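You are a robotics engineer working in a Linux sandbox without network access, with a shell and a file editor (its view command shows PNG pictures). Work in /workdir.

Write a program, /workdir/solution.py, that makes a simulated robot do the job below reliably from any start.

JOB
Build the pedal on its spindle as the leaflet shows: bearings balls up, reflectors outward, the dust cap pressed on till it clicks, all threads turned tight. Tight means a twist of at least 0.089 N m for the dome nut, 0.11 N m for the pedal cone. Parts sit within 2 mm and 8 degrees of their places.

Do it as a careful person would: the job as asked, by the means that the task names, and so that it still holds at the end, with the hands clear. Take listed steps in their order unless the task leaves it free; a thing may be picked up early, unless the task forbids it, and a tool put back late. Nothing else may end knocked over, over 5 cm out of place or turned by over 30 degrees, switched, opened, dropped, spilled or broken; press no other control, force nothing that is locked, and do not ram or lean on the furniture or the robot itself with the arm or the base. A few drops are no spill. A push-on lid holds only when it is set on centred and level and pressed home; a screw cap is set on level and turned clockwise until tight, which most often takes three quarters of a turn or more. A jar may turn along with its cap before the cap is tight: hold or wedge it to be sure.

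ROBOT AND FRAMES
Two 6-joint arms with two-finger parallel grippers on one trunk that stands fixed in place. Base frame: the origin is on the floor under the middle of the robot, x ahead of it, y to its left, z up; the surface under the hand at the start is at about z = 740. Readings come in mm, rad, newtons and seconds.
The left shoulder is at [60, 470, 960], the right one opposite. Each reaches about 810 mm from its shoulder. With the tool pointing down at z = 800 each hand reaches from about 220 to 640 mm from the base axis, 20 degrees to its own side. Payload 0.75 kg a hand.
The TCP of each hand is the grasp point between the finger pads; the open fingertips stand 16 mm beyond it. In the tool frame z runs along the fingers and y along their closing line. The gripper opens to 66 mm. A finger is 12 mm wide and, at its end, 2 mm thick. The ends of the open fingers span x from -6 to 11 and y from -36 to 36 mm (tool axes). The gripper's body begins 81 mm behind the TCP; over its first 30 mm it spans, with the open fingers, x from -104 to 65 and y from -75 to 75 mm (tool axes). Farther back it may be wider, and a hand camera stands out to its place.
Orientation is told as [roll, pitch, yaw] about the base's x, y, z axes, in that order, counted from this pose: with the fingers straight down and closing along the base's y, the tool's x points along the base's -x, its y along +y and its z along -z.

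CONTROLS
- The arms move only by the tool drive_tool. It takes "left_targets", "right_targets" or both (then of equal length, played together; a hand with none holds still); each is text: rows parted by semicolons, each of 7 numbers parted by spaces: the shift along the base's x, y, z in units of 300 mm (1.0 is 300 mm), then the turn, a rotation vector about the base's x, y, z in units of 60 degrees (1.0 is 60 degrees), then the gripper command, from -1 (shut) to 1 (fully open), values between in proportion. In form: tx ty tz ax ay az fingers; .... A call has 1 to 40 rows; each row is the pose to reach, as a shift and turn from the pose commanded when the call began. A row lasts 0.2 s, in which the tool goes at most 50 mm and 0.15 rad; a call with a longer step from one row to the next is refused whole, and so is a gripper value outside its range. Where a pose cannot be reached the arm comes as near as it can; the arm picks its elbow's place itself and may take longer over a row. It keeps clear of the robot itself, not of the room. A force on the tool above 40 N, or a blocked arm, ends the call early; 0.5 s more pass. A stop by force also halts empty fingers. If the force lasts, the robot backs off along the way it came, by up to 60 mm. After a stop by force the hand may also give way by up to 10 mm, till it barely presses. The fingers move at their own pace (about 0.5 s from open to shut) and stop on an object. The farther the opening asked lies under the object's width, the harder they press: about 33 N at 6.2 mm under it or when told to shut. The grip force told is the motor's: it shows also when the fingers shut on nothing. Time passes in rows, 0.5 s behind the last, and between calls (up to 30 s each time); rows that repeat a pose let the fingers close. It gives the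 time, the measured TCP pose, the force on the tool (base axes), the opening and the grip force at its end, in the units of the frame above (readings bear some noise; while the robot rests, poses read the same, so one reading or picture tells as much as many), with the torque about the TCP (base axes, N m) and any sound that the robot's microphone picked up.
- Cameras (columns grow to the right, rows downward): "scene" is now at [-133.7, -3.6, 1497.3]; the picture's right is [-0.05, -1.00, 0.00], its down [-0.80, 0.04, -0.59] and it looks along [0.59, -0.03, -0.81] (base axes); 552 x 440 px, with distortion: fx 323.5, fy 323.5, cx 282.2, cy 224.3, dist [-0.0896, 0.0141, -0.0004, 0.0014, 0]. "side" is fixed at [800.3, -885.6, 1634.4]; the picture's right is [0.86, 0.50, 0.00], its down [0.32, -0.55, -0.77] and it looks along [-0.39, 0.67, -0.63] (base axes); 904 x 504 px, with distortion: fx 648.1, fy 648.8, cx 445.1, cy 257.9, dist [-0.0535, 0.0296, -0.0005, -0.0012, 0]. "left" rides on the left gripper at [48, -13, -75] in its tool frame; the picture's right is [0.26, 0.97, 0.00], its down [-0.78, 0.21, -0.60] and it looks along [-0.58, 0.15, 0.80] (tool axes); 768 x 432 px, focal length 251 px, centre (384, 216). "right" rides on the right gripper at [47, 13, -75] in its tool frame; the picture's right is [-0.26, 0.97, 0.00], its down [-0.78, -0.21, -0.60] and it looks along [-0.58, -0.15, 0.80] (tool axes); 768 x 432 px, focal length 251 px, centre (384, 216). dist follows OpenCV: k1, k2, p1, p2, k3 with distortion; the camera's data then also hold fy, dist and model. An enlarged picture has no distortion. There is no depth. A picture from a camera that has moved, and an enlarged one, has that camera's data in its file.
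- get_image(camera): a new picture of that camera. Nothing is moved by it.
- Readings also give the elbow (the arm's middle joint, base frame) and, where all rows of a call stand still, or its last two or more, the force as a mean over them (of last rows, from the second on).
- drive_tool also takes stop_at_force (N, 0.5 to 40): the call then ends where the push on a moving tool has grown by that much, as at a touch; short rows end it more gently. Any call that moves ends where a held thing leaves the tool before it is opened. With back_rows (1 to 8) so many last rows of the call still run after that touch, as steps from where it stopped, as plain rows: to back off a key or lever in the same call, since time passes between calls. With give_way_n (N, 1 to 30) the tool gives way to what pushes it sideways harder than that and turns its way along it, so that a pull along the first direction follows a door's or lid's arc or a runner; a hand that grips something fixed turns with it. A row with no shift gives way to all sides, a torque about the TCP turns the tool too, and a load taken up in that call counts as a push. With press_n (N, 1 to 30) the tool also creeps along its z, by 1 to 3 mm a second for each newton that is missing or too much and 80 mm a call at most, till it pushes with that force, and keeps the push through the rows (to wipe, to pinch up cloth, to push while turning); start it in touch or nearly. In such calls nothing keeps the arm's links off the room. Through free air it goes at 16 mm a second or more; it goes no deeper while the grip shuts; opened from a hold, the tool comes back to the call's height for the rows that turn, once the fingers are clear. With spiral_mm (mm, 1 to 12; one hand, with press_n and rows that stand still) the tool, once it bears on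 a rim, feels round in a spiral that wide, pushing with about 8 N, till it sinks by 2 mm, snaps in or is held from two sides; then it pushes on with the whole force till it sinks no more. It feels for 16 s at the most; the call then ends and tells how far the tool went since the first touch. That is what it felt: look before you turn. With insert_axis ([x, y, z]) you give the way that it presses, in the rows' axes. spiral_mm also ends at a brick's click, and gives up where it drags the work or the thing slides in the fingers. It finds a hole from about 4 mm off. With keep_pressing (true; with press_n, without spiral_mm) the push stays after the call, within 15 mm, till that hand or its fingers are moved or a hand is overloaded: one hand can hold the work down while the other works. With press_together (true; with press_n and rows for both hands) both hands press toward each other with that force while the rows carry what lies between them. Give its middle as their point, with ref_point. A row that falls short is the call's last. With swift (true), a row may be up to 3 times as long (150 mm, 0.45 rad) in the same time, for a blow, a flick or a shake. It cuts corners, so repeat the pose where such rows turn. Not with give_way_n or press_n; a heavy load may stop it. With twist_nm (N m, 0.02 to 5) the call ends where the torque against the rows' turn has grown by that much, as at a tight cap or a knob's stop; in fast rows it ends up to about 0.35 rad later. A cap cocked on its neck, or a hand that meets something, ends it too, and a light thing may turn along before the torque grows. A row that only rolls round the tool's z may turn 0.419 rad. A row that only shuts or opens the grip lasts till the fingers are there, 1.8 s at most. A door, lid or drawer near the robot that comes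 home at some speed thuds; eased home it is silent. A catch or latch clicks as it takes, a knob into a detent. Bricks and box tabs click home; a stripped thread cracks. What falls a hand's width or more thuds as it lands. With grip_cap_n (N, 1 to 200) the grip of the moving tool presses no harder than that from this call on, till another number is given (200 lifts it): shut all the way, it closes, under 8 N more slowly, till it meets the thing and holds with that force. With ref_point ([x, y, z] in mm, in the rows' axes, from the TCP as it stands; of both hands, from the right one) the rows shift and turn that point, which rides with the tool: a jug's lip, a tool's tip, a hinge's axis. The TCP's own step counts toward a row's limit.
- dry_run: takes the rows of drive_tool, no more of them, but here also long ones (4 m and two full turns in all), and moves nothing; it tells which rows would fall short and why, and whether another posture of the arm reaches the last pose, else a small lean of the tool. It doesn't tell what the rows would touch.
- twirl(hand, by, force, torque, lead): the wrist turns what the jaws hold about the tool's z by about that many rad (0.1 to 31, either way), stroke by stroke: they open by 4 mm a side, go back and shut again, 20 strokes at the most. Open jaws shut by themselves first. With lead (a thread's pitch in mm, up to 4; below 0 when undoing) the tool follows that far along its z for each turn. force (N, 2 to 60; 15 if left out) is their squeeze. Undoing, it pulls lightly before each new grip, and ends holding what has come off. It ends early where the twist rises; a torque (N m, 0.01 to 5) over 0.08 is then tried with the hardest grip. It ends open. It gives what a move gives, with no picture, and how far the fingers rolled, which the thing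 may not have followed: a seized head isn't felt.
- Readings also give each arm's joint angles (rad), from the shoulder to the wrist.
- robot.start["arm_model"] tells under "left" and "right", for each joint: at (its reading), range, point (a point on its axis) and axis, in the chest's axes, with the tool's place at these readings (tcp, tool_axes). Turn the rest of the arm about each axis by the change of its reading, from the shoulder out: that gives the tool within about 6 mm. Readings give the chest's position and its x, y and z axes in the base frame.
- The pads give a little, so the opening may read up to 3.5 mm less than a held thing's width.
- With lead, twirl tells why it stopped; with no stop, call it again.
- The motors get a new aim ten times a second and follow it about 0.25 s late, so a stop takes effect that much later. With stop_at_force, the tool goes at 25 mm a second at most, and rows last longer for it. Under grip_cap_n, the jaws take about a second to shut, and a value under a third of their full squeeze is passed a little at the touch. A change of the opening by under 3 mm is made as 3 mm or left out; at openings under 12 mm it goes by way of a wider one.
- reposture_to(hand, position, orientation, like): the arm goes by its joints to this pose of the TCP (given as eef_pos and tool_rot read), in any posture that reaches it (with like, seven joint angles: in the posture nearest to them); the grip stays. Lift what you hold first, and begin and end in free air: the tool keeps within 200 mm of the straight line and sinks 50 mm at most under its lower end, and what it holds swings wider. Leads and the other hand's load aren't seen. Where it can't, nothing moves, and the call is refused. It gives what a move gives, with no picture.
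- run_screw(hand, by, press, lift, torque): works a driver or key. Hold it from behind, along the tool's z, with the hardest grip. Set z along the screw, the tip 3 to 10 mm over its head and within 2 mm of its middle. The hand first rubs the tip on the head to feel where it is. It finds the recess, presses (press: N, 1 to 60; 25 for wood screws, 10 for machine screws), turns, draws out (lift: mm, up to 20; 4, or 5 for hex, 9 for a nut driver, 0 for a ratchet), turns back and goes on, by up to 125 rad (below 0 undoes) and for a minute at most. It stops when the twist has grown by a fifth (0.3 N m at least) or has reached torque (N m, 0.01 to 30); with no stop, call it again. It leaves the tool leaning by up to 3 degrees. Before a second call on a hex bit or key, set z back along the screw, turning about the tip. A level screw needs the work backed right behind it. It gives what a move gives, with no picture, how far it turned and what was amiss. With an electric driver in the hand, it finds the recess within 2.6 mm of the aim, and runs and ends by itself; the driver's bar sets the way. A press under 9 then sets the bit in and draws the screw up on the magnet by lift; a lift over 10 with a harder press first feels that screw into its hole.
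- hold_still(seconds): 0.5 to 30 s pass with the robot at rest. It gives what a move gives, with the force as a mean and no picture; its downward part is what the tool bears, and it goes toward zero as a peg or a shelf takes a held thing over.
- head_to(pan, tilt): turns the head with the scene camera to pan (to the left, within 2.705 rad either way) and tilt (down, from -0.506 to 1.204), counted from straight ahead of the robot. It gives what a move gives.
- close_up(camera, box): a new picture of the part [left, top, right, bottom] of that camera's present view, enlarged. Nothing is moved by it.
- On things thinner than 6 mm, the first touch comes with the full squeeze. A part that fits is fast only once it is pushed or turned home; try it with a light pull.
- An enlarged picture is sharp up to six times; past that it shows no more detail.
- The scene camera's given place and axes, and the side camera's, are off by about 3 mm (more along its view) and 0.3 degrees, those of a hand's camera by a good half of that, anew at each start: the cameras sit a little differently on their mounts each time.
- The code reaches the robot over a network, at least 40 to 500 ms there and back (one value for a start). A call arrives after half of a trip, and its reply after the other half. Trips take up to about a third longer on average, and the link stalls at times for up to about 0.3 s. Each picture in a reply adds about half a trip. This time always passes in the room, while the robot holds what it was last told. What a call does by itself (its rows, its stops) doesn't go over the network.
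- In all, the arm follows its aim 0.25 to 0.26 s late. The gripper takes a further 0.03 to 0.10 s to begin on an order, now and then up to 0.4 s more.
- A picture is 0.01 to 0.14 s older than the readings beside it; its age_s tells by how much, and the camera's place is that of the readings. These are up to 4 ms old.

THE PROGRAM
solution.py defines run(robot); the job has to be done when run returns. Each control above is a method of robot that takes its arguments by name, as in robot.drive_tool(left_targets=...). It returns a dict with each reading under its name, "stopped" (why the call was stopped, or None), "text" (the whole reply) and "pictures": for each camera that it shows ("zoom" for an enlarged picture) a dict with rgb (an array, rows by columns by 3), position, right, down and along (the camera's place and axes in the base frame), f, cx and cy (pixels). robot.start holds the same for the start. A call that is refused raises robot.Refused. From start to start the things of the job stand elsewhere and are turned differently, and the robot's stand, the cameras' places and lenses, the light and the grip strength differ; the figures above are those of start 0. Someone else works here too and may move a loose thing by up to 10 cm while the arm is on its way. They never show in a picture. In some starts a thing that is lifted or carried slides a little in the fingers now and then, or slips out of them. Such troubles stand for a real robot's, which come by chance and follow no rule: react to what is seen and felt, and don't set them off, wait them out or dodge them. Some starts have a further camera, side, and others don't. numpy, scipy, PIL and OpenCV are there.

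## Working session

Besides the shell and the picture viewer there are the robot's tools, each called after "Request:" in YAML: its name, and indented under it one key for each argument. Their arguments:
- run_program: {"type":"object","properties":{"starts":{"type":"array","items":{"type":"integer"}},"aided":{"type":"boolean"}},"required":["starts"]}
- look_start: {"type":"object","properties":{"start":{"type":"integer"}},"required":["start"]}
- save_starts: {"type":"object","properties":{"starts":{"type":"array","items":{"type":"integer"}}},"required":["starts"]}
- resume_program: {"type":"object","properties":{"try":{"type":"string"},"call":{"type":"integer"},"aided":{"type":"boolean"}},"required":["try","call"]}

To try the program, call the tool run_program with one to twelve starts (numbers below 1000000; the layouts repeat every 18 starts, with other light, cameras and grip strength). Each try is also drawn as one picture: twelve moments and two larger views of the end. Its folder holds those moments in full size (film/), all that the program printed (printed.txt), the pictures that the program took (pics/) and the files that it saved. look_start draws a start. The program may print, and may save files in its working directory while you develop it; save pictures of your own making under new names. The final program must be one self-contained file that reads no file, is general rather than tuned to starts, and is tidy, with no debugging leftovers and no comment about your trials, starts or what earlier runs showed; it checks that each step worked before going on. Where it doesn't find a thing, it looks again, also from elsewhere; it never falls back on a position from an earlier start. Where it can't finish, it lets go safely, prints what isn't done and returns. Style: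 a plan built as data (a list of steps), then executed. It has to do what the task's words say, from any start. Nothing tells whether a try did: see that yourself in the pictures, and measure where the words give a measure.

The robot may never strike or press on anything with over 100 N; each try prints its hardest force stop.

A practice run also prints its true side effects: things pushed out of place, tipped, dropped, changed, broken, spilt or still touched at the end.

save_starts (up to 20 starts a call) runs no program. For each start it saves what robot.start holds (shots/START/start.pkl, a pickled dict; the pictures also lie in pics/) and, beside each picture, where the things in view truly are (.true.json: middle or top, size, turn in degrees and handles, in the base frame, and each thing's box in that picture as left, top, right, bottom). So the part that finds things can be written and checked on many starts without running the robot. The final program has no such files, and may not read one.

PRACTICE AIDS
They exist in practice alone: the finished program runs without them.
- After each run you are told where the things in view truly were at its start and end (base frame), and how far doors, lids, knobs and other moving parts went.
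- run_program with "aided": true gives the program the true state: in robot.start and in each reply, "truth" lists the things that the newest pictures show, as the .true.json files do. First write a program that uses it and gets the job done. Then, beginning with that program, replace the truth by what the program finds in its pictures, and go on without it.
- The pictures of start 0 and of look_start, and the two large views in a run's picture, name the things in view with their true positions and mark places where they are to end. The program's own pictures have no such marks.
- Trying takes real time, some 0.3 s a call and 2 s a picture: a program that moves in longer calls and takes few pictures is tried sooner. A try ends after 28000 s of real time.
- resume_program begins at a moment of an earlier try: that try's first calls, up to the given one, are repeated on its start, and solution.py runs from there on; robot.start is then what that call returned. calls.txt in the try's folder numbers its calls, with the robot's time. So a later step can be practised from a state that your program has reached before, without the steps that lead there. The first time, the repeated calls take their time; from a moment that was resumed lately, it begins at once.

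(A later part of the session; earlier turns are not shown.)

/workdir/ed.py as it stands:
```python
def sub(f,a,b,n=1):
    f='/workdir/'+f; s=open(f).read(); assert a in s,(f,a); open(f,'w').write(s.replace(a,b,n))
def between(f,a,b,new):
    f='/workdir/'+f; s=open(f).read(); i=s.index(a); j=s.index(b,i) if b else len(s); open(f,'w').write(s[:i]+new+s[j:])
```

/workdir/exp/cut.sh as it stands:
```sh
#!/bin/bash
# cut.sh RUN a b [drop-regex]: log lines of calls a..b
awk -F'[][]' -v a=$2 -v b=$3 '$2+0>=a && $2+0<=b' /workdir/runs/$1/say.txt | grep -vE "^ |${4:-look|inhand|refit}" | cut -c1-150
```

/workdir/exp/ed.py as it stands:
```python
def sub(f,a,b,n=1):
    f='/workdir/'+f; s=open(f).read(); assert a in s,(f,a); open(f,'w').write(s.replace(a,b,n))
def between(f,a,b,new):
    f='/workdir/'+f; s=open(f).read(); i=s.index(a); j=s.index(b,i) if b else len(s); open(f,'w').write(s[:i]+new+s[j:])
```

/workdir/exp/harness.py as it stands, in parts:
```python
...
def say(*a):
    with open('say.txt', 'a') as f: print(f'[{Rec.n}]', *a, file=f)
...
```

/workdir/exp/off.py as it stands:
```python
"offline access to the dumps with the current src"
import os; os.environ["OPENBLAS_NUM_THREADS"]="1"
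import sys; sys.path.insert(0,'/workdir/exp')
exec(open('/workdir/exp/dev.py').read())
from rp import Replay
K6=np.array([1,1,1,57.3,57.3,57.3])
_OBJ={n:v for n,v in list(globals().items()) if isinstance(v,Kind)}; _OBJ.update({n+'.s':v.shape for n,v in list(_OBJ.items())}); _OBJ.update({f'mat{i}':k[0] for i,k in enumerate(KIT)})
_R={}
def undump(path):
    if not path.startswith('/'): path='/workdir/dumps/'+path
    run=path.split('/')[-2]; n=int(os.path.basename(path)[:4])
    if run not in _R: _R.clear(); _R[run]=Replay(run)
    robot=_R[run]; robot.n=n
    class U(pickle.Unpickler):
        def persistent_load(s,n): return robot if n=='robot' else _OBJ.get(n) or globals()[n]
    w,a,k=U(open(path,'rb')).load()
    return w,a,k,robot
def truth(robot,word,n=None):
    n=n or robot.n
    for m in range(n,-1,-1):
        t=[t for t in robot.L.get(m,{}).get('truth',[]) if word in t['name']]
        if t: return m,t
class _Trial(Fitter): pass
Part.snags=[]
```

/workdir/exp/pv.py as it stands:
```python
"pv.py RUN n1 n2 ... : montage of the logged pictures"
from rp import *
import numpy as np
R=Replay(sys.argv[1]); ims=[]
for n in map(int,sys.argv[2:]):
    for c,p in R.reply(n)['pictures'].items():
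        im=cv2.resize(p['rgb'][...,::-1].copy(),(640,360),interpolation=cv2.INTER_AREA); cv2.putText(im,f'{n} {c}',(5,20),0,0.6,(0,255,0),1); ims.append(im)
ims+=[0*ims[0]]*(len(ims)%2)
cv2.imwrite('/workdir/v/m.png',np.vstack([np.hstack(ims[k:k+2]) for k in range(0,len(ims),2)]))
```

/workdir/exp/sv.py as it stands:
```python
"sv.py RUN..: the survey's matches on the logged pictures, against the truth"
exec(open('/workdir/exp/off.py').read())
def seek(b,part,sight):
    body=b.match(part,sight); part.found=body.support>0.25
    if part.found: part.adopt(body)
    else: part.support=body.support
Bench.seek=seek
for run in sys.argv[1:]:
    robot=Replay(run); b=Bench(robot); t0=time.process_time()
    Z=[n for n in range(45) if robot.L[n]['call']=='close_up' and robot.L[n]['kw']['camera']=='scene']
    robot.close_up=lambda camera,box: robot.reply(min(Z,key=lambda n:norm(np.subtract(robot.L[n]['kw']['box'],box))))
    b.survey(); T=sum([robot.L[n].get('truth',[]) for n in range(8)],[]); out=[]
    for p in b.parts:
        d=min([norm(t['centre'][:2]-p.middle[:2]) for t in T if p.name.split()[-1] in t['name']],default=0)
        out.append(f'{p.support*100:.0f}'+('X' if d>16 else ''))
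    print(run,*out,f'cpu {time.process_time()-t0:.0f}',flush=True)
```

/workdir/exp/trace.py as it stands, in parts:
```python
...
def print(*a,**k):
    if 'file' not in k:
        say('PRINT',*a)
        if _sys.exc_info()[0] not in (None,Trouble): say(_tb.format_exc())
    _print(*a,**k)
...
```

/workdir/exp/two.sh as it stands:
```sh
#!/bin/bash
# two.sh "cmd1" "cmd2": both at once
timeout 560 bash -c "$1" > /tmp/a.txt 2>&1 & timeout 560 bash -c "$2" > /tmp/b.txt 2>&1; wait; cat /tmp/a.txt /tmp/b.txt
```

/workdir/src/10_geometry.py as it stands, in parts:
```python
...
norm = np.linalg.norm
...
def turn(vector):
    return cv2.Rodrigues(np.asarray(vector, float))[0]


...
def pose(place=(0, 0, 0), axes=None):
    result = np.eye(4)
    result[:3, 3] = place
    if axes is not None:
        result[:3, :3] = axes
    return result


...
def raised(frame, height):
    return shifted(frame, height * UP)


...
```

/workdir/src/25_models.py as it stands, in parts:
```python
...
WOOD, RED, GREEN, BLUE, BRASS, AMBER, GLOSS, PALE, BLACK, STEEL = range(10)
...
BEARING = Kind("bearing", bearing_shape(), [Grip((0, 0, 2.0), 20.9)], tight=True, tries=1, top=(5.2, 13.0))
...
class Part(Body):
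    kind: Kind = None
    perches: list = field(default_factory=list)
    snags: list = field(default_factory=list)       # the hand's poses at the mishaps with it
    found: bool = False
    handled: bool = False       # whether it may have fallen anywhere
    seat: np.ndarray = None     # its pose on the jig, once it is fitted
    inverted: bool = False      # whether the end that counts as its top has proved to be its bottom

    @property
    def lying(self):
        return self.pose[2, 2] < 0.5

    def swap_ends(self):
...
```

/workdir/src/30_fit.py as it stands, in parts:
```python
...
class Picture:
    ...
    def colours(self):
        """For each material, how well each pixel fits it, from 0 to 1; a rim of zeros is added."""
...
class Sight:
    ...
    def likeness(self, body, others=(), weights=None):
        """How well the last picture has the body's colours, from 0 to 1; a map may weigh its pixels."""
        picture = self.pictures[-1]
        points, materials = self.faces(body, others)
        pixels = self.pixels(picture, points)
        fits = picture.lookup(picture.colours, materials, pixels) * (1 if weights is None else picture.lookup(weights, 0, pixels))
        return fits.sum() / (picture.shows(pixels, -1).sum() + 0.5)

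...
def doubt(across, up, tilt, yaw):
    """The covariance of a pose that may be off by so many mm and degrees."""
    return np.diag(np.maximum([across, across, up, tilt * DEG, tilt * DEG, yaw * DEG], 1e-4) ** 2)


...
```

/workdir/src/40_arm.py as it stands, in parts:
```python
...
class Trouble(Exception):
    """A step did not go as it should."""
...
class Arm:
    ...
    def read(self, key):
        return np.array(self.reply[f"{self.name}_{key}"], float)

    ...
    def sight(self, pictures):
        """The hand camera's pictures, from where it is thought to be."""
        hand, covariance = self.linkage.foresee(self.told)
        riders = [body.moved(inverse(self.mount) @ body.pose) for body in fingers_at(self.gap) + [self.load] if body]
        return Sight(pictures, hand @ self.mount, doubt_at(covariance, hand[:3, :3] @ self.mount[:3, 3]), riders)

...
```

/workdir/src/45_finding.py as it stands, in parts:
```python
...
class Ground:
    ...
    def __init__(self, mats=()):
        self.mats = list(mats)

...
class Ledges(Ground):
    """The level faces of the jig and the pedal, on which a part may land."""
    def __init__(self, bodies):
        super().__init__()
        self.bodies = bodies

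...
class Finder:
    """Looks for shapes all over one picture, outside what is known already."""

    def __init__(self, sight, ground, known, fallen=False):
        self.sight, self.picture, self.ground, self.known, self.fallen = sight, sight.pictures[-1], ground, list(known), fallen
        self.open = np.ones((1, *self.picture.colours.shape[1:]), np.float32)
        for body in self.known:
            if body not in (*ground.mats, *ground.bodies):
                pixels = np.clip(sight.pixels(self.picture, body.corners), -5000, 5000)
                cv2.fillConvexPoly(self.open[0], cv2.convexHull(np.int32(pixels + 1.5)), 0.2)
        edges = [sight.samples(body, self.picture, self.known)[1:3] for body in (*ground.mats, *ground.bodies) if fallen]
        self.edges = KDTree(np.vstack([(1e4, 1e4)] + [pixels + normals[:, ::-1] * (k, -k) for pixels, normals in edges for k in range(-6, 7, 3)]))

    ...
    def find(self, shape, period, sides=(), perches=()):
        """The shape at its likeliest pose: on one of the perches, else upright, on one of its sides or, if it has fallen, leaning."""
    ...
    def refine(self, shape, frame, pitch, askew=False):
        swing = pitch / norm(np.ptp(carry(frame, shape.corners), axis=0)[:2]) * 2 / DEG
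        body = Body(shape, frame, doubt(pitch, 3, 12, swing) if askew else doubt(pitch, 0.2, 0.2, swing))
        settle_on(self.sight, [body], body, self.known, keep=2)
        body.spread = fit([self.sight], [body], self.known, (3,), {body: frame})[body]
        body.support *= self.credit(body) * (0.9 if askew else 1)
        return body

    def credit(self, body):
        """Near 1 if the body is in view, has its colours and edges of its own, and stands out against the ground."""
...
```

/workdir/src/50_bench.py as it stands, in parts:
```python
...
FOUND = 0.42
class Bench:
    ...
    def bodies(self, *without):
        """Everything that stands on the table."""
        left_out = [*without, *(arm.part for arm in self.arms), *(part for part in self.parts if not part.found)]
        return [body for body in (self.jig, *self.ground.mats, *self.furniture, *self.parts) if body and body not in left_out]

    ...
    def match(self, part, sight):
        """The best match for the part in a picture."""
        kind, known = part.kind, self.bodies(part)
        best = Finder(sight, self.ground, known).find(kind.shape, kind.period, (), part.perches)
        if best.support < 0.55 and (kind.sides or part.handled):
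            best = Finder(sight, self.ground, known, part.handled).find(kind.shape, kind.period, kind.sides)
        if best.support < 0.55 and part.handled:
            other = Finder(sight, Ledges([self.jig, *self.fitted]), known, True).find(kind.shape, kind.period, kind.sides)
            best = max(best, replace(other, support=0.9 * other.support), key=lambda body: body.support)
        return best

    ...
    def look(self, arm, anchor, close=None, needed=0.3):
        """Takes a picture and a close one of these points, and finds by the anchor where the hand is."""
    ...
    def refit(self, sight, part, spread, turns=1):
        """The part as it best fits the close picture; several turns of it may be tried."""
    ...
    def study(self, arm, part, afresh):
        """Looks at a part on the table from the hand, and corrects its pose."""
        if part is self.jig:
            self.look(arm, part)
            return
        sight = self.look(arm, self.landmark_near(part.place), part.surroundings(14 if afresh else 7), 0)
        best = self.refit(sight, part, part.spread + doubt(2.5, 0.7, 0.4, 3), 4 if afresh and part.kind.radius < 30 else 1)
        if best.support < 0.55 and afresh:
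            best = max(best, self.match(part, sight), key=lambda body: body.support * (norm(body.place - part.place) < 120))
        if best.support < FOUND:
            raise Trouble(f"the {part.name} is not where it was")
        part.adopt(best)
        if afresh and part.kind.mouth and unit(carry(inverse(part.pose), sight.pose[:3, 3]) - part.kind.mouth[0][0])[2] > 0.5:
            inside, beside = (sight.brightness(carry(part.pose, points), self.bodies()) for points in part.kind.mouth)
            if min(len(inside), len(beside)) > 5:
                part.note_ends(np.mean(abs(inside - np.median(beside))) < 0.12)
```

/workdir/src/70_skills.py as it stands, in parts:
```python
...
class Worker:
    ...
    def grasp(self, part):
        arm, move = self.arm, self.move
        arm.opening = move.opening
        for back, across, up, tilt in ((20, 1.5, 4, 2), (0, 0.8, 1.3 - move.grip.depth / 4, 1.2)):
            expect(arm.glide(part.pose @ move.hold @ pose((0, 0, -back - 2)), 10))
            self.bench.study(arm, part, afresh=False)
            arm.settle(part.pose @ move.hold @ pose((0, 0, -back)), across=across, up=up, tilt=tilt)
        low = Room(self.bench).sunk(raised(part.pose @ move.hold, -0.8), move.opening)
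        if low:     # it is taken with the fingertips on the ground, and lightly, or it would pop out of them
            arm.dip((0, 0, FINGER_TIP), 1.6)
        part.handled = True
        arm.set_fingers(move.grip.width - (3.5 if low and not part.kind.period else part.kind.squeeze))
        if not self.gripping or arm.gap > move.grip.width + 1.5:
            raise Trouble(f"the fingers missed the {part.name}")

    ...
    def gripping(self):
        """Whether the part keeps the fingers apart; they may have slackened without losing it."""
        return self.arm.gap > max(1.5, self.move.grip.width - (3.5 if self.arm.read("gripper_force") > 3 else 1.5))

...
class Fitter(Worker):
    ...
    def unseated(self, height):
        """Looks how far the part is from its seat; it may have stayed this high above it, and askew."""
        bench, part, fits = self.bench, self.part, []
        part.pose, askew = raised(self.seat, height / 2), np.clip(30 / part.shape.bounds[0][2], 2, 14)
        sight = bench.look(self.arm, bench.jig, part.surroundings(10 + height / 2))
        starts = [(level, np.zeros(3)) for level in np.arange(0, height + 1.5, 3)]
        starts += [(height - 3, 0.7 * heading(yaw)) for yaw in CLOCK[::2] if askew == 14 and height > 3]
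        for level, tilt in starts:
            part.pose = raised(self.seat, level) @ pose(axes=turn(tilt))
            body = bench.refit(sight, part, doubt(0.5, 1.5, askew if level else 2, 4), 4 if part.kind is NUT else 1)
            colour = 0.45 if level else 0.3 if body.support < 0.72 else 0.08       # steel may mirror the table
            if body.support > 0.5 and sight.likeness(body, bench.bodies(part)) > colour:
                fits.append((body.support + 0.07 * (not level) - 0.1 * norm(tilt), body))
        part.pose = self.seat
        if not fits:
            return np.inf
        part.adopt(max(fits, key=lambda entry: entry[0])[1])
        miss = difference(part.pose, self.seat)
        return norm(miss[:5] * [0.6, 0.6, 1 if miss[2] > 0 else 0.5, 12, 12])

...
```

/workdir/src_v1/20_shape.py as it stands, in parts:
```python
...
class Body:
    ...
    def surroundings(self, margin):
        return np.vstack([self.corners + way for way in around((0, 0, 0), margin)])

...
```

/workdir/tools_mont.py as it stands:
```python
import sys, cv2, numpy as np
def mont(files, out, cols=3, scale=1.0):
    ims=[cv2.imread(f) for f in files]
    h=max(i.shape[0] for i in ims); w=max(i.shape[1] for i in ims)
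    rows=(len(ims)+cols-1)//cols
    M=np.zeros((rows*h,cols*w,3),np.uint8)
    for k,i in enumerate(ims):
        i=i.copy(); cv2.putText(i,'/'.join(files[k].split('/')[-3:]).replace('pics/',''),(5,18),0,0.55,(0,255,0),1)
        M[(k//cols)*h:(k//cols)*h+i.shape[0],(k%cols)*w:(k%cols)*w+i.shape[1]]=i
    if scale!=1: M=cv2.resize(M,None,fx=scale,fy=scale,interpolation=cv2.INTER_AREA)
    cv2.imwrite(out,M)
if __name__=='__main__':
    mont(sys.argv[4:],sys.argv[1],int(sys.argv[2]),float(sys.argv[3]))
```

View /workdir/v/m.png

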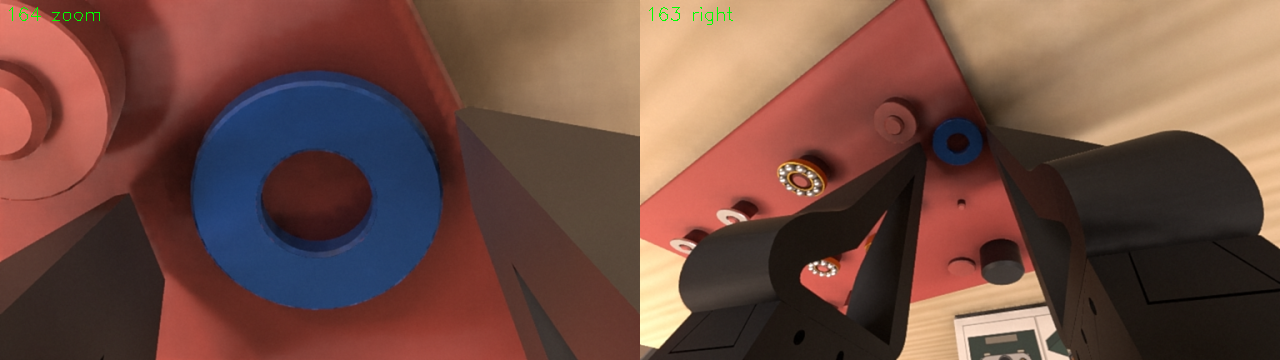

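```bash
cd /workdir && cat > _e.py <<'EOF'
from ed import *
sub('src/70_skills.py','(3.5 if self.arm.read("gripper_force") > 3 else 1.5)','(4.5 if self.arm.read("gripper_force") > 2 else 1.5)')
sub('src/70_skills.py','raised(part.pose @ move.hold, -0.8)','raised(part.pose @ move.hold, -1.1)')
EOF
python3 _e.py; F="look|inhand|bands|TRACK|PRINT|travel|refit"; exp/cut.sh 046_start114 1195 1240 "$F" | cut -c1-130| head -24; echo;  exp/cut.sh 046_start118 1059 1100 "$F" | cut -c1-130| head -24; echo; exp/cut.sh 046_start127 1734 1780 "$F" | cut -c1-130| head -20; echo; exp/cut.sh 046_start120 1031 1070 "$F" | cut -c1-130| head -16
```

```text
[1195] NOTE DROPPED bearing row 1/16 from [442 -294 830]
[1195] TROUBLE test drop
[1195] RECOVER 1 TRUE [91 -286 18] tilt 51 yaw -110
[1196]   fingers 28.9 -> 28.5 0.1N [0.3 0.1 0.2 -0.0 -0.2 0.0]
[1197]   glide [-4.2 -0.6 -8.5 -0.2 1.3 0.3] F [1 -1 -9] 28.5
[1209]   SEATED 0.8 from 14 bearing 0.74 [-0.9 -0.7 -0.9 0.6 -0.7 -0.0] TRUE [0 0 40] tilt 0 yaw -80
[1209] TROUBLE no way to take the bearing was found
[1209] Traceback (most recent call last):
[1209] RECOVER 2 TRUE [0 0 40] tilt 0 yaw -80
[1210]   fingers 28.9 -> 28.5 0.1N [0.1 0.0 0.3 -0.0 0.0 -0.0]
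[1222]   SEATED 0.8 from 14 bearing 0.76 [-0.7 -0.8 -1.0 0.8 -0.6 -0.0] TRUE [0 0 40] tilt 0 yaw -80
[1222] TROUBLE no way to take the bearing was found
[1222] Traceback (most recent call last):
[1222] RECOVER 3 TRUE [0 0 40] tilt 0 yaw -80
[1223]   fingers 28.9 -> 28.5 0.1N [-0.1 0.2 2.4 -0.0 -0.0 -0.0]
[1235]   SEATED 0.8 from 14 bearing 0.77 [-0.7 -0.8 -0.9 0.7 -1.0 0.0] TRUE [0 0 40] tilt 0 yaw -80
[1235] TROUBLE no way to take the bearing was found
[1235] Traceback (most recent call last):
[1235] RECOVER 4 TRUE [0 0 40] tilt 0 yaw -80
[1236]   fingers 28.9 -> 28.5 0.1N [-0.2 0.3 0.5 0.0 -0.0 -0.0]

[1059] NOTE DROPPED bearing row 11/14 from [348 -35 909]
[1059] TROUBLE test drop
[1059] RECOVER 1 TRUE [10 -82 12] tilt 0 yaw 85
[1060]   fingers 28.9 -> 28.5 0.0N [0.0 0.0 0.0 0.0 0.0 0.0]
[1061]   glide [-0.1 -0.6 6.8 0.8 -0.4 -0.0] F [-0 -1 -8] 28.5
[1070]   SEATED 0.7 from 14 bearing 0.78 [-0.6 -0.6 -0.4 1.7 -1.5 -0.0] TRUE [10 -30 27] tilt 14 yaw 88
[1070] TROUBLE no way to take the bearing was found
[1070] Traceback (most recent call last):
[1070] RECOVER 2 TRUE [10 -30 27] tilt 14 yaw 88
[1071]   fingers 28.9 -> 28.5 0.0N [0.1 0.3 0.4 0.0 -0.0 0.0]
[1080]   SEATED 0.6 from 14 bearing 0.73 [-0.4 -0.4 -1.0 -0.5 0.0 0.0] TRUE [10 -30 27] tilt 14 yaw 88
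[1080] TROUBLE no way to take the bearing was found
[1080] Traceback (most recent call last):
[1080] RECOVER 3 TRUE [10 -30 27] tilt 14 yaw 88
[1081]   fingers 28.9 -> 28.5 0.0N [0.0 0.3 0.1 0.1 -0.1 -0.0]
[1090]   SEATED 0.7 from 14 bearing 0.72 [-0.6 -0.5 -0.7 1.5 -1.4 -0.0] TRUE [10 -30 27] tilt 14 yaw 88
[1090] TROUBLE no way to take the bearing was found
[1090] Traceback (most recent call last):
[1090] RECOVER 4 TRUE [10 -30 27] tilt 14 yaw 88
[1091]   fingers 28.9 -> 28.5 0.0N [0.3 0.2 1.5 0.0 0.0 0.0]
[1100]   SEATED 0.7 from 14 bearing 0.72 [-0.5 -0.5 -0.8 1.5 -1.3 0.0] TRUE [10 -30 27] tilt 14 yaw 88
[1100] TROUBLE no way to take the bearing was found
[1100] Traceback (most recent call last):
[1100] RECOVER 5 TRUE [10 -30 27] tilt 14 yaw 88

[1734] NOTE DROPPED bearing row 8/15 from [381 -144 910]
[1734] TROUBLE test drop
[1734] RECOVER 1 TRUE [44 -156 18] tilt 133 yaw 77
[1735]   fingers 28.9 -> 29.4 0.1N [-0.5 0.7 0.1 0.1 0.1 -0.1]
[1736]   glide [0.9 1.2 6.0 0.3 -0.4 0.0] F [-1 -2 -7] 29.4
[1748]   SEATED 0.8 from 14 bearing 0.60 [-0.9 -0.3 -1.1 0.2 -0.4 0.0] TRUE [0 0 40] tilt 0 yaw -30
[1748] TROUBLE no way to take the bearing was found
[1748] Traceback (most recent call last):
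[1748] RECOVER 2 TRUE [0 0 40] tilt 0 yaw -30
[1749]   fingers 28.9 -> 29.4 0.1N [-0.0 0.9 0.7 0.2 0.0 -0.0]
[1761]   SEATED 0.8 from 14 bearing 0.57 [-0.7 -0.2 -1.2 0.4 -0.5 -0.0] TRUE [0 0 40] tilt 0 yaw -30
[1761] TROUBLE no way to take the bearing was found
[1761] Traceback (most recent call last):
[1761] RECOVER 3 TRUE [0 0 40] tilt 0 yaw -30
[1762]   fingers 28.9 -> 29.4 0.1N [-0.4 -0.1 0.2 -0.0 0.2 -0.0]
[1774]   SEATED 0.9 from 14 bearing 0.60 [-0.8 -0.2 -1.4 0.3 -0.2 0.0] TRUE [0 0 40] tilt 0 yaw -30
[1774] TROUBLE no way to take the bearing was found
[1774] Traceback (most recent call last):
[1774] RECOVER 4 TRUE [0 0 40] tilt 0 yaw -30
[1775]   fingers 28.9 -> 29.4 0.0N [-0.1 -0.6 1.0 -0.1 0.1 -0.0]

[1031] NOTE DROPPED bearing row 12/15 from [318 -23 909]
[1031] TROUBLE test drop
[1031] RECOVER 1 TRUE [14 -27 25] tilt 0 yaw 84
[1032]   fingers 28.9 -> 29.0 0.0N [-0.1 -0.0 -0.0 0.0 -0.0 0.0]
[1033]   glide [0.2 -1.2 8.0 0.7 -0.2 0.1] F [0 -1 -8] 29.0
[1045]   SEATED 0.7 from 14 bearing 0.67 [-0.6 -0.7 -0.8 0.4 -0.5 -0.0] TRUE [0 -1 40] tilt 0 yaw 59
[1045] TROUBLE no way to take the bearing was found
[1045] Traceback (most recent call last):
[1045] RECOVER 2 TRUE [0 -1 40] tilt 0 yaw 59
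[1046]   fingers 28.9 -> 29.0 0.0N [-0.4 -0.0 0.2 -0.0 0.0 -0.1]
[1058]   SEATED 0.7 from 14 bearing 0.70 [-0.6 -0.6 -1.0 0.2 -0.1 0.0] TRUE [0 -1 40] tilt 0 yaw 59
[1058] TROUBLE no way to take the bearing was found
[1058] Traceback (most recent call last):
[1058] RECOVER 3 TRUE [0 -1 40] tilt 0 yaw 59
[1059]   fingers 28.9 -> 29.0 0.0N [0.5 0.3 0.1 0.0 -0.1 -0.0]
```

```bash
cd /workdir/exp && cat dump.py u1.py; ls ../dumps; ls ../dumps/044_start108 | head -30; du -sh ../dumps; df -h /workdir | tail -1
```

```text
"replays runs with their own program and dumps the worker before each look of interest: dumps/RUN/N_method.pkl"
from rp import *
for run in sys.argv[1:]:
    d=f'/workdir/dumps/{run}'; os.system(f'rm -rf {d}'); os.makedirs(d); os.chdir(d)
    G={'__name__':'__main__'}; exec(compile(open(f'/workdir/runs/{run}/solution.py').read(),'sol','exec'),G)
    G['_draw']=lambda *a,**k:None
    def rec(s,name,kw,r):
        if 'truth' in r: G['Rec'].truth=r['truth']
        if G['Rec'].n>1800: raise KeyError
    G['Rec']._rec=rec
    def dumper(name):
        def f(w,*a,**k):
            b=getattr(w,'bench',w)
            for arm in b.arms: arm.reply={k:v for k,v in arm.reply.items() if k!='pictures'}
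            with open(f"{G['Rec'].n:04d}_{name}.pkl",'wb') as f: G['_P'](f).dump((w,a,k))
        return f
    for c,name in(('Fitter','inspect'),('Fitter','unseated'),('Worker','travel'),('Bench','study'),('Bench','track_landmarks'),('Fitter','recover')): G['_wrap'](G[c],name,dumper(name))
    G['_wrap'](G['Sight'],'likeness',None,lambda s,r,st,b,*a,**k: sys._getframe(2).f_code.co_name=='unseated' and G['say'](f"LIKE {b.name} {b.support:.2f} {r:.2f} level {sys._getframe(2).f_locals['level']:.0f}"))
    G['run'](Replay(run))
exec(open('/workdir/exp/off.py').read())
w,a,k,robot=undump(sys.argv[1])
r=Bench.refit
def refit(b,s,p,*a,**k):
    o=r(b,s,p,*a,**k); print(round(o.support,2),(difference(o.pose,w.seat)*K6).round(1),round(s.likeness(o,b.bodies(p)),2)); return o
Bench.refit=refit
print(w.unseated(*a,**k),w.is_on(w.part.pose,2))
044_start108
044_start109
044_start110
044_start111
044_start112
044_start113
044_start115
044_start117
044_start119
044_start121
044_start123
044_start124
0014_travel.pkl
0015_study.pkl
0018_study.pkl
0020_study.pkl
0029_travel.pkl
0031_track_landmarks.pkl
0039_travel.pkl
0040_study.pkl
0043_study.pkl
0047_study.pkl
0056_travel.pkl
0057_inspect.pkl
0062_inspect.pkl
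0066_inspect.pkl
0074_inspect.pkl
0077_inspect.pkl
0080_inspect.pkl
0083_inspect.pkl
0086_inspect.pkl
0096_unseated.pkl
0108_unseated.pkl
0110_travel.pkl
0113_travel.pkl
0114_study.pkl
0117_study.pkl
0121_study.pkl
0127_travel.pkl
0128_inspect.pkl
0133_inspect.pkl
0137_inspect.pkl
823M	../dumps
/dev/vda        252G   24G   58G  29% /
```

```bash
cd /workdir/exp && time ./two.sh "python3 dump.py 046_start114 >/dev/null 2>&1" "python3 dump.py 046_start120 >/dev/null 2>&1"; grep -h "LIKE" ../dumps/044*/say.txt | awk '{n=$3; if ($4 !~ /^[0-9]/) {n=$3 $4; s=$5; l=$6; v=$8} else {s=$4;l=$5;v=$7}; if (v==0) print n, l}' | sort | awk '{a[$1]=a[$1]" "$2} END{for(k in a) print k, substr(a[k],1,70)}'; grep -h "LIKE\|SEATED" ../dumps/046*/say.txt | grep -E "bearing|cone|cap" | cut -c1-110 | head -70
```

```text
barrel  0.11 0.18 0.50 0.61 0.68 0.74 0.79 0.79 0.80 0.81 0.81 0.82 0.85 0.85
outerplate  0.82 0.85 0.86 0.86 0.90 0.90 0.91 0.91 0.92 0.92 0.93 0.94
washer  0.42 0.58 0.67 0.75 0.76 0.76 0.76 0.76 0.76 0.76 0.76 0.77 0.78 0.80
studdedplate  0.61 0.66 0.72 0.73 0.75 0.77 0.80 0.83 0.85 0.90 0.90 0.92
reflector  0.58 0.62 0.69 0.70 0.75 0.75 0.76 0.76 0.78 0.78 0.81 0.82 0.83 0.83
dustcap  0.91 0.91 0.93 0.93 0.93 0.93 0.93 0.93 0.93 0.94 0.94 0.94 0.94 0.94
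treadblock  0.79 0.81 0.84 0.84 0.84 0.85 0.85 0.85 0.86 0.87 0.87 0.87 0.87 0.87
bearing  0.54 0.55 0.58 0.59 0.60 0.60 0.63 0.63 0.64 0.65 0.67 0.70 0.72 0.72
domenut  0.86 0.87 0.88 0.89 0.90 0.90 0.90 0.90 0.91 0.91 0.91 0.91 0.91 0.91
cone  0.69 0.91 0.92 0.92 0.93 0.93 0.93 0.93 0.93 0.93
seal  0.73 0.73 0.77 0.79 0.81 0.84 0.84 0.85 0.85 0.85 0.87 0.87 0.87 0.88
[255] LIKE bearing 0.82 0.50 level 0
[255] LIKE bearing 0.79 0.64 level 3
[255]   SEATED 0.2 from 3 bearing 0.82 [-0.2 -0.1 -0.3 0.2 -0.1 -0.0] TRUE [0 0 40] tilt 0 yaw -80
[302] LIKE bearing 0.79 0.62 level 0
[302] LIKE bearing 0.80 0.64 level 3
[302]   SEATED 0.2 from 3 bearing 0.79 [-0.1 -0.1 -0.2 0.6 0.1 -0.0] TRUE [0 -1 40] tilt 0 yaw 59
[1045] LIKE bearing 0.67 0.33 level 0
[1045] LIKE bearing 0.70 0.36 level 3
[1045] LIKE bearing 0.62 0.31 level 6
[1045] LIKE bearing 0.62 0.36 level 11
[1045] LIKE bearing 0.56 0.35 level 11
[1045]   SEATED 0.7 from 14 bearing 0.67 [-0.6 -0.7 -0.8 0.4 -0.5 -0.0] TRUE [0 -1 40] tilt 0 yaw 59
[1058] LIKE bearing 0.70 0.33 level 0
[1058] LIKE bearing 0.71 0.33 level 3
[1058] LIKE bearing 0.54 0.37 level 6
[1058] LIKE bearing 0.55 0.36 level 9
[1058] LIKE bearing 0.61 0.38 level 11
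[1058] LIKE bearing 0.58 0.35 level 11
[1058]   SEATED 0.7 from 14 bearing 0.70 [-0.6 -0.6 -1.0 0.2 -0.1 0.0] TRUE [0 -1 40] tilt 0 yaw 59
[1071] LIKE bearing 0.77 0.37 level 0
[1071] LIKE bearing 0.67 0.32 level 3
[1071] LIKE bearing 0.68 0.32 level 6
[1071] LIKE bearing 0.54 0.33 level 9
[1071] LIKE bearing 0.50 0.33 level 12
[1071] LIKE bearing 0.65 0.34 level 11
[1071] LIKE bearing 0.50 0.39 level 11
[1071]   SEATED 0.8 from 14 bearing 0.77 [-0.6 -0.8 -0.9 1.2 -1.0 0.0] TRUE [0 -1 40] tilt 0 yaw 59
[1084] LIKE bearing 0.73 0.37 level 0
[1084] LIKE bearing 0.71 0.35 level 3
[1084] LIKE bearing 0.59 0.35 level 6
[1084] LIKE bearing 0.60 0.36 level 9
[1084] LIKE bearing 0.52 0.34 level 12
[1084] LIKE bearing 0.68 0.36 level 11
[1084] LIKE bearing 0.57 0.35 level 11
[1084]   SEATED 0.8 from 14 bearing 0.73 [-0.5 -0.7 -1.0 0.8 -0.7 0.0] TRUE [0 -1 40] tilt 0 yaw 59
[1097] LIKE bearing 0.75 0.34 level 0
[1097] LIKE bearing 0.68 0.34 level 3
[1097] LIKE bearing 0.65 0.31 level 6
[1097] LIKE bearing 0.60 0.36 level 9
[1097] LIKE bearing 0.68 0.36 level 11
[1097] LIKE bearing 0.51 0.38 level 11
[1097]   SEATED 0.7 from 14 bearing 0.75 [-0.6 -0.7 -0.9 0.5 -0.7 0.0] TRUE [0 -1 40] tilt 0 yaw 59
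[1110] LIKE bearing 0.76 0.34 level 0
[1110] LIKE bearing 0.70 0.33 level 3
[1110] LIKE bearing 0.55 0.37 level 6
[1110] LIKE bearing 0.57 0.36 level 9
[1110] LIKE bearing 0.53 0.35 level 12
[1110] LIKE bearing 0.63 0.37 level 11
[1110] LIKE bearing 0.53 0.39 level 11
[1110] LIKE bearing 0.54 0.34 level 11
[1110]   SEATED 0.8 from 14 bearing 0.76 [-0.6 -0.8 -0.8 0.5 -0.7 0.0] TRUE [0 -1 40] tilt 0 yaw 59
[1144] LIKE cone 0.60 0.92 level 3
[1144]   SEATED 3.6 from 9 cone 0.60 [0.5 -0.0 -0.6 6.7 15.8 -0.1] TRUE [18 -175 13] tilt 0 yaw 150
[1170]   SEATED inf from 9 cone 0.53 [0.0 0.0 0.0 0.0 0.0 0.0] TRUE [18 -175 13] tilt 0 yaw 150
[1241]   SEATED inf from 14 dust cap 0.90 [0.0 0.0 0.0 0.0 0.0 0.0] 
real	9m20.021s
user	0m0.014s
sys	0m0.003s
```

```bash
cd /workdir/exp && N=$(grep "SEATED.*bearing" ../runs/044_start108/say.txt | tail -1 | sed 's/\[\([0-9]*\)\].*/\1/'); python3 pv.py 044_start108 $N; cp ../v/m.png ../v/a.png; python3 pv.py 046_start120 1045 1144; cp ../v/m.png ../v/b.png; cd ..; python3 tools_mont.py v/m.png 1 1 v/a.png v/b.png; grep -E "SEATED.*(cone|bearing)" runs/044*/say.txt runs/043*/say.txt| cut -c6-120 | awk '{print $1,$3,$5,$6,$7}' | sed 's/\/say.txt//' | column -c 200 | head -50
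```

```text
bash: column: command not found
```

View /workdir/v/m.png

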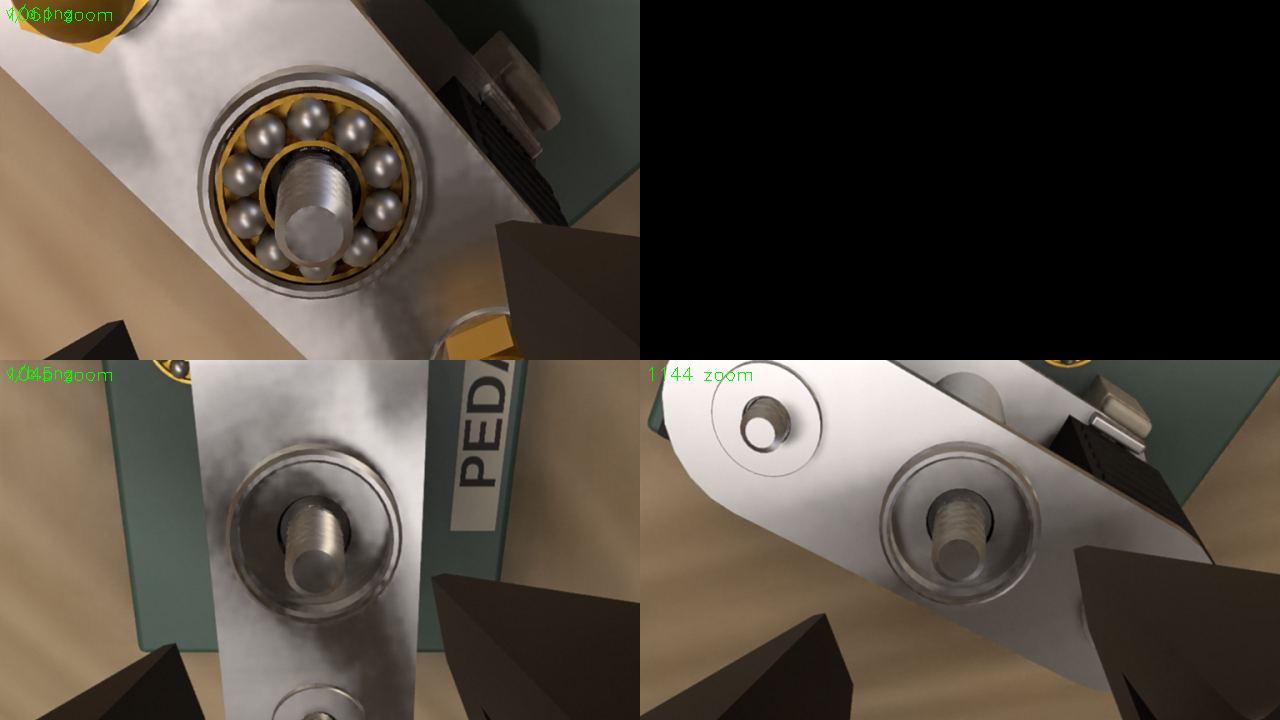

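```bash
cd /workdir/exp && cat > u2.py <<'EOF'
exec(open('/workdir/exp/off.py').read())
import glob,re
for run in sys.argv[1:]:
    ns=[int(m.group(1)) for m in re.finditer(r'\[(\d+)\]\s+SEATED \S+ from \d+ bearing',open(f'/workdir/dumps/{run}/say.txt').read())][:4]
    files=sorted(glob.glob(f'/workdir/dumps/{run}/*_unseated.pkl')); out=[]
    for n in ns:
        f=[f for f in files if int(os.path.basename(f)[:4])<n][-1]
        w,a,k,robot=undump(f); b=w.bench; p=w.part; p.pose=w.seat
        s=b.look(w.arm,b.jig,p.surroundings(10)); o=b.refit(s,p,doubt(.5,1.5,2,4))
        out.append(f"{o.support:.2f}/{s.likeness(o,b.bodies(p)):.2f}/{s.likeness(o,b.bodies(p),1-s.pictures[-1].colours[[STEEL]]):.2f}")
    print(run,*out,flush=True)
EOF
R=$(cd ../dumps; ls -d 04*); A=$(echo $R | cut -d' ' -f1-7); B=$(echo $R | cut -d' ' -f8-); time ./two.sh "python3 u2.py $A" "python3 u2.py $B"; cd ..; grep -hE "SEATED.*(cone)" runs/044*/say.txt runs/043*/say.txt| awk '{printf "%s/%s ", $3,$7}'
```

```text
044_start108 0.81/0.60/0.60 0.86/0.86/0.78
044_start109 0.82/0.63/0.59 0.83/0.75/0.59
044_start110 0.87/0.58/0.57 0.83/0.82/0.80
044_start111 0.80/0.55/0.52 0.80/0.76/0.75
044_start112 0.86/0.64/0.62 0.83/0.76/0.70
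044_start113 0.87/0.65/0.61 0.80/0.73/0.69
044_start115 0.82/0.60/0.59 0.86/0.72/0.61
044_start117 0.80/0.54/0.54 0.81/0.80/0.71
044_start119 0.80/0.70/0.69 0.82/0.72/0.66
044_start121 0.79/0.67/0.66
044_start123 0.83/0.63/0.61
044_start124 0.88/0.59/0.57 0.81/0.82/0.76
046_start114 0.82/0.50/0.49
046_start120 0.79/0.62/0.60 0.68/0.33/0.01 0.75/0.41/0.01 0.77/0.37/0.01
0.8/0.66 0.8/0.77 0.4/0.69 0.8/0.65 0.7/0.72 0.7/0.70 0.6/0.71 0.7/0.68 0.7/0.74 0.6/0.69 0.8/0.71 0.4/0.72 0.4/0.69 0.9/0.70 0.5/0.67 0.5/0.72 0.5/0.74 0.3/0.71 0.5/0.73 0.7/0.74 2.2/0.78 
real	0m8.898s
user	0m15.357s
sys	0m0.832s
```

```bash
cd /workdir && cat > _e.py <<'EOF'
from ed import *
sub('src/70_skills.py','''        for level, tilt in starts:
            part.pose = raised(self.seat, level) @ pose(axes=turn(tilt))
''','''        steel = sight.pictures[-1].colours[[STEEL]] * (part.kind is BEARING)      # the empty cup has a bearing's outline
        for level, tilt in starts:
            part.pose = raised(self.seat, level) @ pose(axes=turn(tilt))
''')
sub('src/70_skills.py','sight.likeness(body, bench.bodies(part)) > colour','sight.likeness(body, bench.bodies(part), 1 - steel) > colour')
sub('src/25_models.py','''    found: bool = False
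    handled''','''    phantoms: list = field(default_factory=list)    # where a close look did not show it
    found: bool = False
    handled''')
sub('src/45_finding.py','''    def __init__(self, sight, ground, known, fallen=False):
        self.sight, self.picture, self.ground, self.known, self.fallen = sight, sight.pictures[-1], ground, list(known), fallen
''','''    def __init__(self, sight, ground, known, fallen=False, phantoms=()):
        self.sight, self.picture, self.ground, self.known = sight, sight.pictures[-1], ground, list(known)
        self.fallen, self.phantoms = fallen, phantoms
''')
sub('src/45_finding.py','''        body.support *= self.credit(body) * (0.9 if askew else 1)
''','''        denials = sum(norm(body.middle - phantom) < 10 for phantom in self.phantoms)
        body.support *= self.credit(body) * (0.9 if askew else 1) * 0.85 ** denials
''')
sub('src/50_bench.py','''        kind, known = part.kind, self.bodies(part)
        best = Finder(sight, self.ground, known).find(kind.shape, kind.period, (), part.perches)
        if best.support < 0.55 and (kind.sides or part.handled):
            best = Finder(sight, self.ground, known, part.handled).find(kind.shape, kind.period, kind.sides)
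        if best.support < 0.55 and part.handled:
            other = Finder(sight, Ledges([self.jig, *self.fitted]), known, True).find(kind.shape, kind.period, kind.sides)
''','''        def find(ground, fallen, sides, perches=()):
            finder = Finder(sight, ground, self.bodies(part), fallen, part.phantoms)
            return finder.find(part.shape, part.kind.period, sides, perches)

        best = find(self.ground, False, (), part.perches)
        if best.support < 0.55 and (part.kind.sides or part.handled):
            best = find(self.ground, part.handled, part.kind.sides)
        if best.support < 0.55 and part.handled:
            other = find(Ledges([self.jig, *self.fitted]), True, part.kind.sides)
''')
sub('src/50_bench.py','''        if best.support < FOUND:
            raise Trouble(f"the {part.name} is not where it was")
''','''        if best.support < FOUND:
            part.phantoms.append(part.middle)
            raise Trouble(f"the {part.name} is not where it was")
''')
EOF
python3 _e.py; ./build.sh; awk 'length>130{print FILENAME":"FNR": "length": "$0}' src/*.py; cat exp/lint.py | head -30; sed -n 1,30p src/10_geometry.py
```

```text
2669 solution.py
src/25_models.py:61: 133: def jig_shape(length=130.0, width=96.0, height=21.8, label=(-39.0, 62.5, 11.3), cradle=(32.0, 12.0, 40.2), bed=42.0, lip=(3.6, 46.7),
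src/25_models.py:71: 136:     return shape.lathe(0, 0, [(shaft[0], collar[1]), shaft, (tip[0], shaft[1] + 1), (tip[0], tip[2] - 1), tip[1:]], (0.5, 0, 0, 0.5, 1))
src/25_models.py:75: 142:     shape = Shape(2.0).lathe(0, 0, [(radius - bevel, 0), (radius, bevel), (radius, height - bevel), (radius - bevel, height)], (0, 1, 1, 0.3))
src/25_models.py:81: 142:     return shape.circle(0, 0, cage, hole, weight=1.5).ring_patch(0, 0, cage / 2, radius, BRASS, 0).ring_patch(0, 0, cage, radius - 0.5, BRASS)
src/25_models.py:85: 139:     return Shape(1.5).lathe(0, 0, [(radius, 0), (radius, height)], (0.1, 1)).circle(0, 0, height, hole).ring_patch(0, 0, height, 5.7, PALE)
src/25_models.py:89: 158:     shape = Shape(1.5).prism(polygon(0, 0, corner, 6, np.pi / 6), 0, hexagon, 0, (0.7, 0.5, 1)).ring_patch(0, 0, centre + 0.77 * dome, 0.64 * dome, BRASS, 50)
src/25_models.py:91: 159:     return shape.ball(0, 0, centre, dome, hexagon).drum(0, 0, hexagon, centre + 0.5 * dome, 0.87 * dome).drum(0, 0, hexagon, centre + 0.85 * dome, 0.55 * dome)
src/25_models.py:97: 141:     return shape.ring_patch(0, 0, height, 7.2, STEEL).ring_patch(0, 0, 0, 7.2, STEEL, -90).ring_patch(0, 0, height / 2, radius, STEEL, 0, 24)
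src/25_models.py:140: 132:     ends = [[side * straight, 0] + radius * heading(a - side * np.pi / 2)[:2] for side in (1, -1) for a in np.linspace(0, np.pi, 7)]
src/25_models.py:144: 159: def studded_plate_shape(straight=31.9, radius=15.7, thickness=3.0, hole=5.26, offset=32.0, stud=2.95, face=2.0, height=80.6, tab=(32.0, 13.7, 14.0, 2.0, 6.5)):
src/25_models.py:162: 143:     return shape.circle(0, 0, cup[2], cup[0], weight=0.4).circle(0, 0, cup[2], cup[1], weight=0.4).circle(0, 0, thickness, cup[0], (0, 0), 0.4)
src/25_models.py:182: 167:     for x0, x1, width, low, high in ((-38, 38, 150, -111, -81), (-106, 0, 52, -165, -81), (36, 66, 50, -100, -71), (-30, 30, 74, -230, -111), (-22, 22, 44, -81, -77)):
src/30_fit.py:188: 145:                     blocks.append((rows, weights, np.full(len(points), index), norm(slopes, axis=1), *picture.crossings(pixels, normals, reach)))
src/30_fit.py:251: 134:         twists = np.vstack([seeds, np.repeat(seeds, count // 30, 0) + random.normal(size=(len(seeds) * (count // 30), 6)) @ jitter.T])
src/40_arm.py:96: 141:         return np.array([difference(self.real(told, self.errors + step), here) for step in np.diag(self.SPREAD / 100)]).T * 100 / self.SPREAD
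src/40_arm.py:232: 139:             rows = [[*difference(frame, self.command) / np.repeat([300, 60 * DEG], 3), 2 * gap / FULL_OPENING - 1] for frame, gap in chunk]
src/40_arm.py:275: 134:         return self.follow([self.linkage.joints(self.linkage.eased(self.linkage.to_tell(frame), 597)) for frame in frames], **options)
src/40_arm.py:322: 146:                 expect(self.follow([self.linkage.joints(self.swung_up(self.told, point, -(left + more) * k / 3)) for k in (1, 2, 3)], free=False))
src/45_finding.py:71: 146:         self.edges = KDTree(np.vstack([(1e4, 1e4)] + [pixels + normals[:, ::-1] * (k, -k) for pixels, normals in edges for k in range(-6, 7, 3)]))
src/45_finding.py:108: 140:             if len(chosen) < keep and all(norm(carry(frame, marks) - carry(other, marks), axis=1).mean() > 1.7 * pitch for other in chosen):
src/45_finding.py:113: 134:         """The shape at its likeliest pose: on one of the perches, else upright, on one of its sides or, if it has fallen, leaning."""
src/45_finding.py:124: 131:                 bodies += [self.refine(shape, self.propped(Body(shape, frame), tilt), pitch, askew=True) for frame, tilt in starts]
src/45_finding.py:154: 167:         return np.prod(np.minimum(1, (0.3 + in_view, 0.35 + apart, 0.2 + own.sum() / (len(own) + 1)))) * (0.3 + 0.7 * self.sight.likeness(body, self.known, self.open))
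src/45_finding.py:166: 145:         halves = (spots @ way < (standing @ way).min() - margin for way in map(heading, np.arange(-25, 26) * DEG) for margin in range(0, 220, 4))
src/50_bench.py:88: 133:         areas = sorted(itertools.product((310, 560), (-400, -135, 135, 400), (TABLE,)), key=lambda middle: norm(middle - part.place))
src/50_bench.py:111: 133:                 part for part in self.bodies(self.jig, *self.ground.mats, *self.furniture) if landmark.gap(part.place[None])[0] < 12]
src/50_bench.py:130: 143:         return min((part for part in self.fitted if part.kind is step.guide), key=lambda part: abs(part.seat[0, 3] - step.x), default=self.jig)
src/50_bench.py:164: 135:         best = max((part.moved(start, spread) for start in starts), key=lambda body: settle_on(sight, [body], body, self.bodies(part)))
src/60_planning.py:127: 133:         sight, fingers = Sight([lens], hand @ move.arm.mount), [body.moved(hand @ body.pose) for body in fingers_at(move.grip.width)]
src/60_planning.py:151: 136:         moves = [replace(move, goal=goal, final=True, cost=move.cost + 1.5 * self.effort(move.arm, raised(goal @ move.hold, depth + 6)))
src/60_planning.py:152: 145:                  for move in self.takings(frame) if move.grip.fits and abs(move.pitch) < (0.01 if self.kind.threaded else 1.3) for goal in goals]
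src/60_planning.py:268: 140:         move = cheapest(moves, lambda option: self.risk([raised(frame @ option.hold, 4) for frame in (part.pose, option.goal)], grip.width))
src/60_planning.py:306: 150:             if margins[k] > 6 and all(things.query(base + way[:2] * gone / length)[0].min() > min(12, at_first - 1 + gone / 15) for gone in stations):
src/60_planning.py:310: 133:                 move = cheapest(moves, lambda option: self.risk_on_table(option, jig.pose) + self.risk_on_table(option, option.goal))
src/70_skills.py:144: 132:         screens = fingers_at(arm.gap) + [body.moved(inverse(arm.hand) @ body.pose) for body in (self.bench.jig, *self.bench.fitted)]
src/70_skills.py:316: 138:         self.delivery, self.move = None, Planner(self.bench, self.part).putting_away(replace(self.move, hold=inverse(self.arm.load.pose)))
import ast,builtins,sys,symtable,re
s=open('/workdir/solution.py').read(); t=symtable.symtable(s,'s','exec'); top={x.get_name() for x in t.get_symbols() if x.is_assigned() or x.is_imported() or x.is_namespace()}|set(dir(builtins))
def walk(t):
    for x in t.get_symbols():
        if x.is_global() and x.is_referenced() and x.get_name() not in top: print('UNDEFINED',x.get_name(),'in',t.get_name())
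    for c in t.get_children(): walk(c)
walk(t)
tree=ast.parse(s); defs={n.name for n in ast.walk(tree) if isinstance(n,(ast.FunctionDef,ast.ClassDef))}
st={n.attr for n in ast.walk(tree) if isinstance(n,ast.Attribute) and isinstance(n.ctx,ast.Store)}|{n.id for n in ast.walk(tree) if isinstance(n,ast.Name) and isinstance(n.ctx,ast.Store)}
for n in ast.walk(tree):
    if isinstance(n,ast.Attribute) and (isinstance(n.value,ast.Name) and n.value.id in('self','arm','bench','part','move','step','worker','kind') or isinstance(n.value,ast.Attribute) and n.value.attr in('arm','bench','kind')) and n.attr not in defs|st: print('NO ATTR',n.attr,n.lineno)
if len(sys.argv)>1:
    for d in sorted(defs|{x for x in top if x.isupper()}):
        if len(re.findall(r'\b'+d+r'\b',s))==1 and not d.startswith('__'): print('UNUSED',d)
"""Builds the bicycle pedal on its spindle.

Things are found by fitting models of their edges to the pictures. The two mats and the jig
serve as landmarks that tell where a hand really is, and each part is steered onto its place by
eye. Lengths are in mm and angles in rad; a pose is a 4 x 4 matrix.
"""
import itertools
from contextlib import suppress
from dataclasses import dataclass, field, replace
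from functools import cache, cached_property

import cv2
import numpy as np
from scipy.linalg import block_diag
from scipy.spatial import ConvexHull, KDTree
from scipy.spatial.transform import Rotation

# ---------------------------------------------------------------- geometry

UP = np.array([0.0, 0.0, 1.0])
TOOL_DOWN = np.diag([-1.0, 1.0, -1.0])
DEG = np.pi / 180
norm = np.linalg.norm


def unit(v):
    return v / np.maximum(norm(v, axis=-1, keepdims=True), 1e-9)


def turn(vector):
```

```bash
cd /workdir && echo "Part.phantoms=[]" >> exp/off.py && cd exp && python3 lint.py x; ./two.sh "python3 sv.py 046_start122 046_start133" "python3 u1.py 046_start120/1043_unseated.pkl | tail -2"; grep -n "Finder\|'match'" trace.py harness.py e10.py | head; cd .. && ./build.sh exp/trace.py exp/e10.py; rm -rf dumps/046* runs/04[1-3]*/pics
```

```text
UNUSED run
046_start122 77 77 103 55 49 87 82 72 56 51 77 72 69 100 69 70 cpu 14
046_start133 74 70 102 63 79 77 80 103 55 58 99 95 67 55 50 58 cpu 17
0.48 [ -0.5  -0.8   8.2  18.7 -32.7   7.9] 0.38
inf True
trace.py:34:_wrap(Bench,'match',None,_match)
trace.py:76:_wrap(Finder,'refine',None,lambda f,r,st,*a,**k:_SUP.append(round(float(r.support),2)))
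2789 solution.py
```

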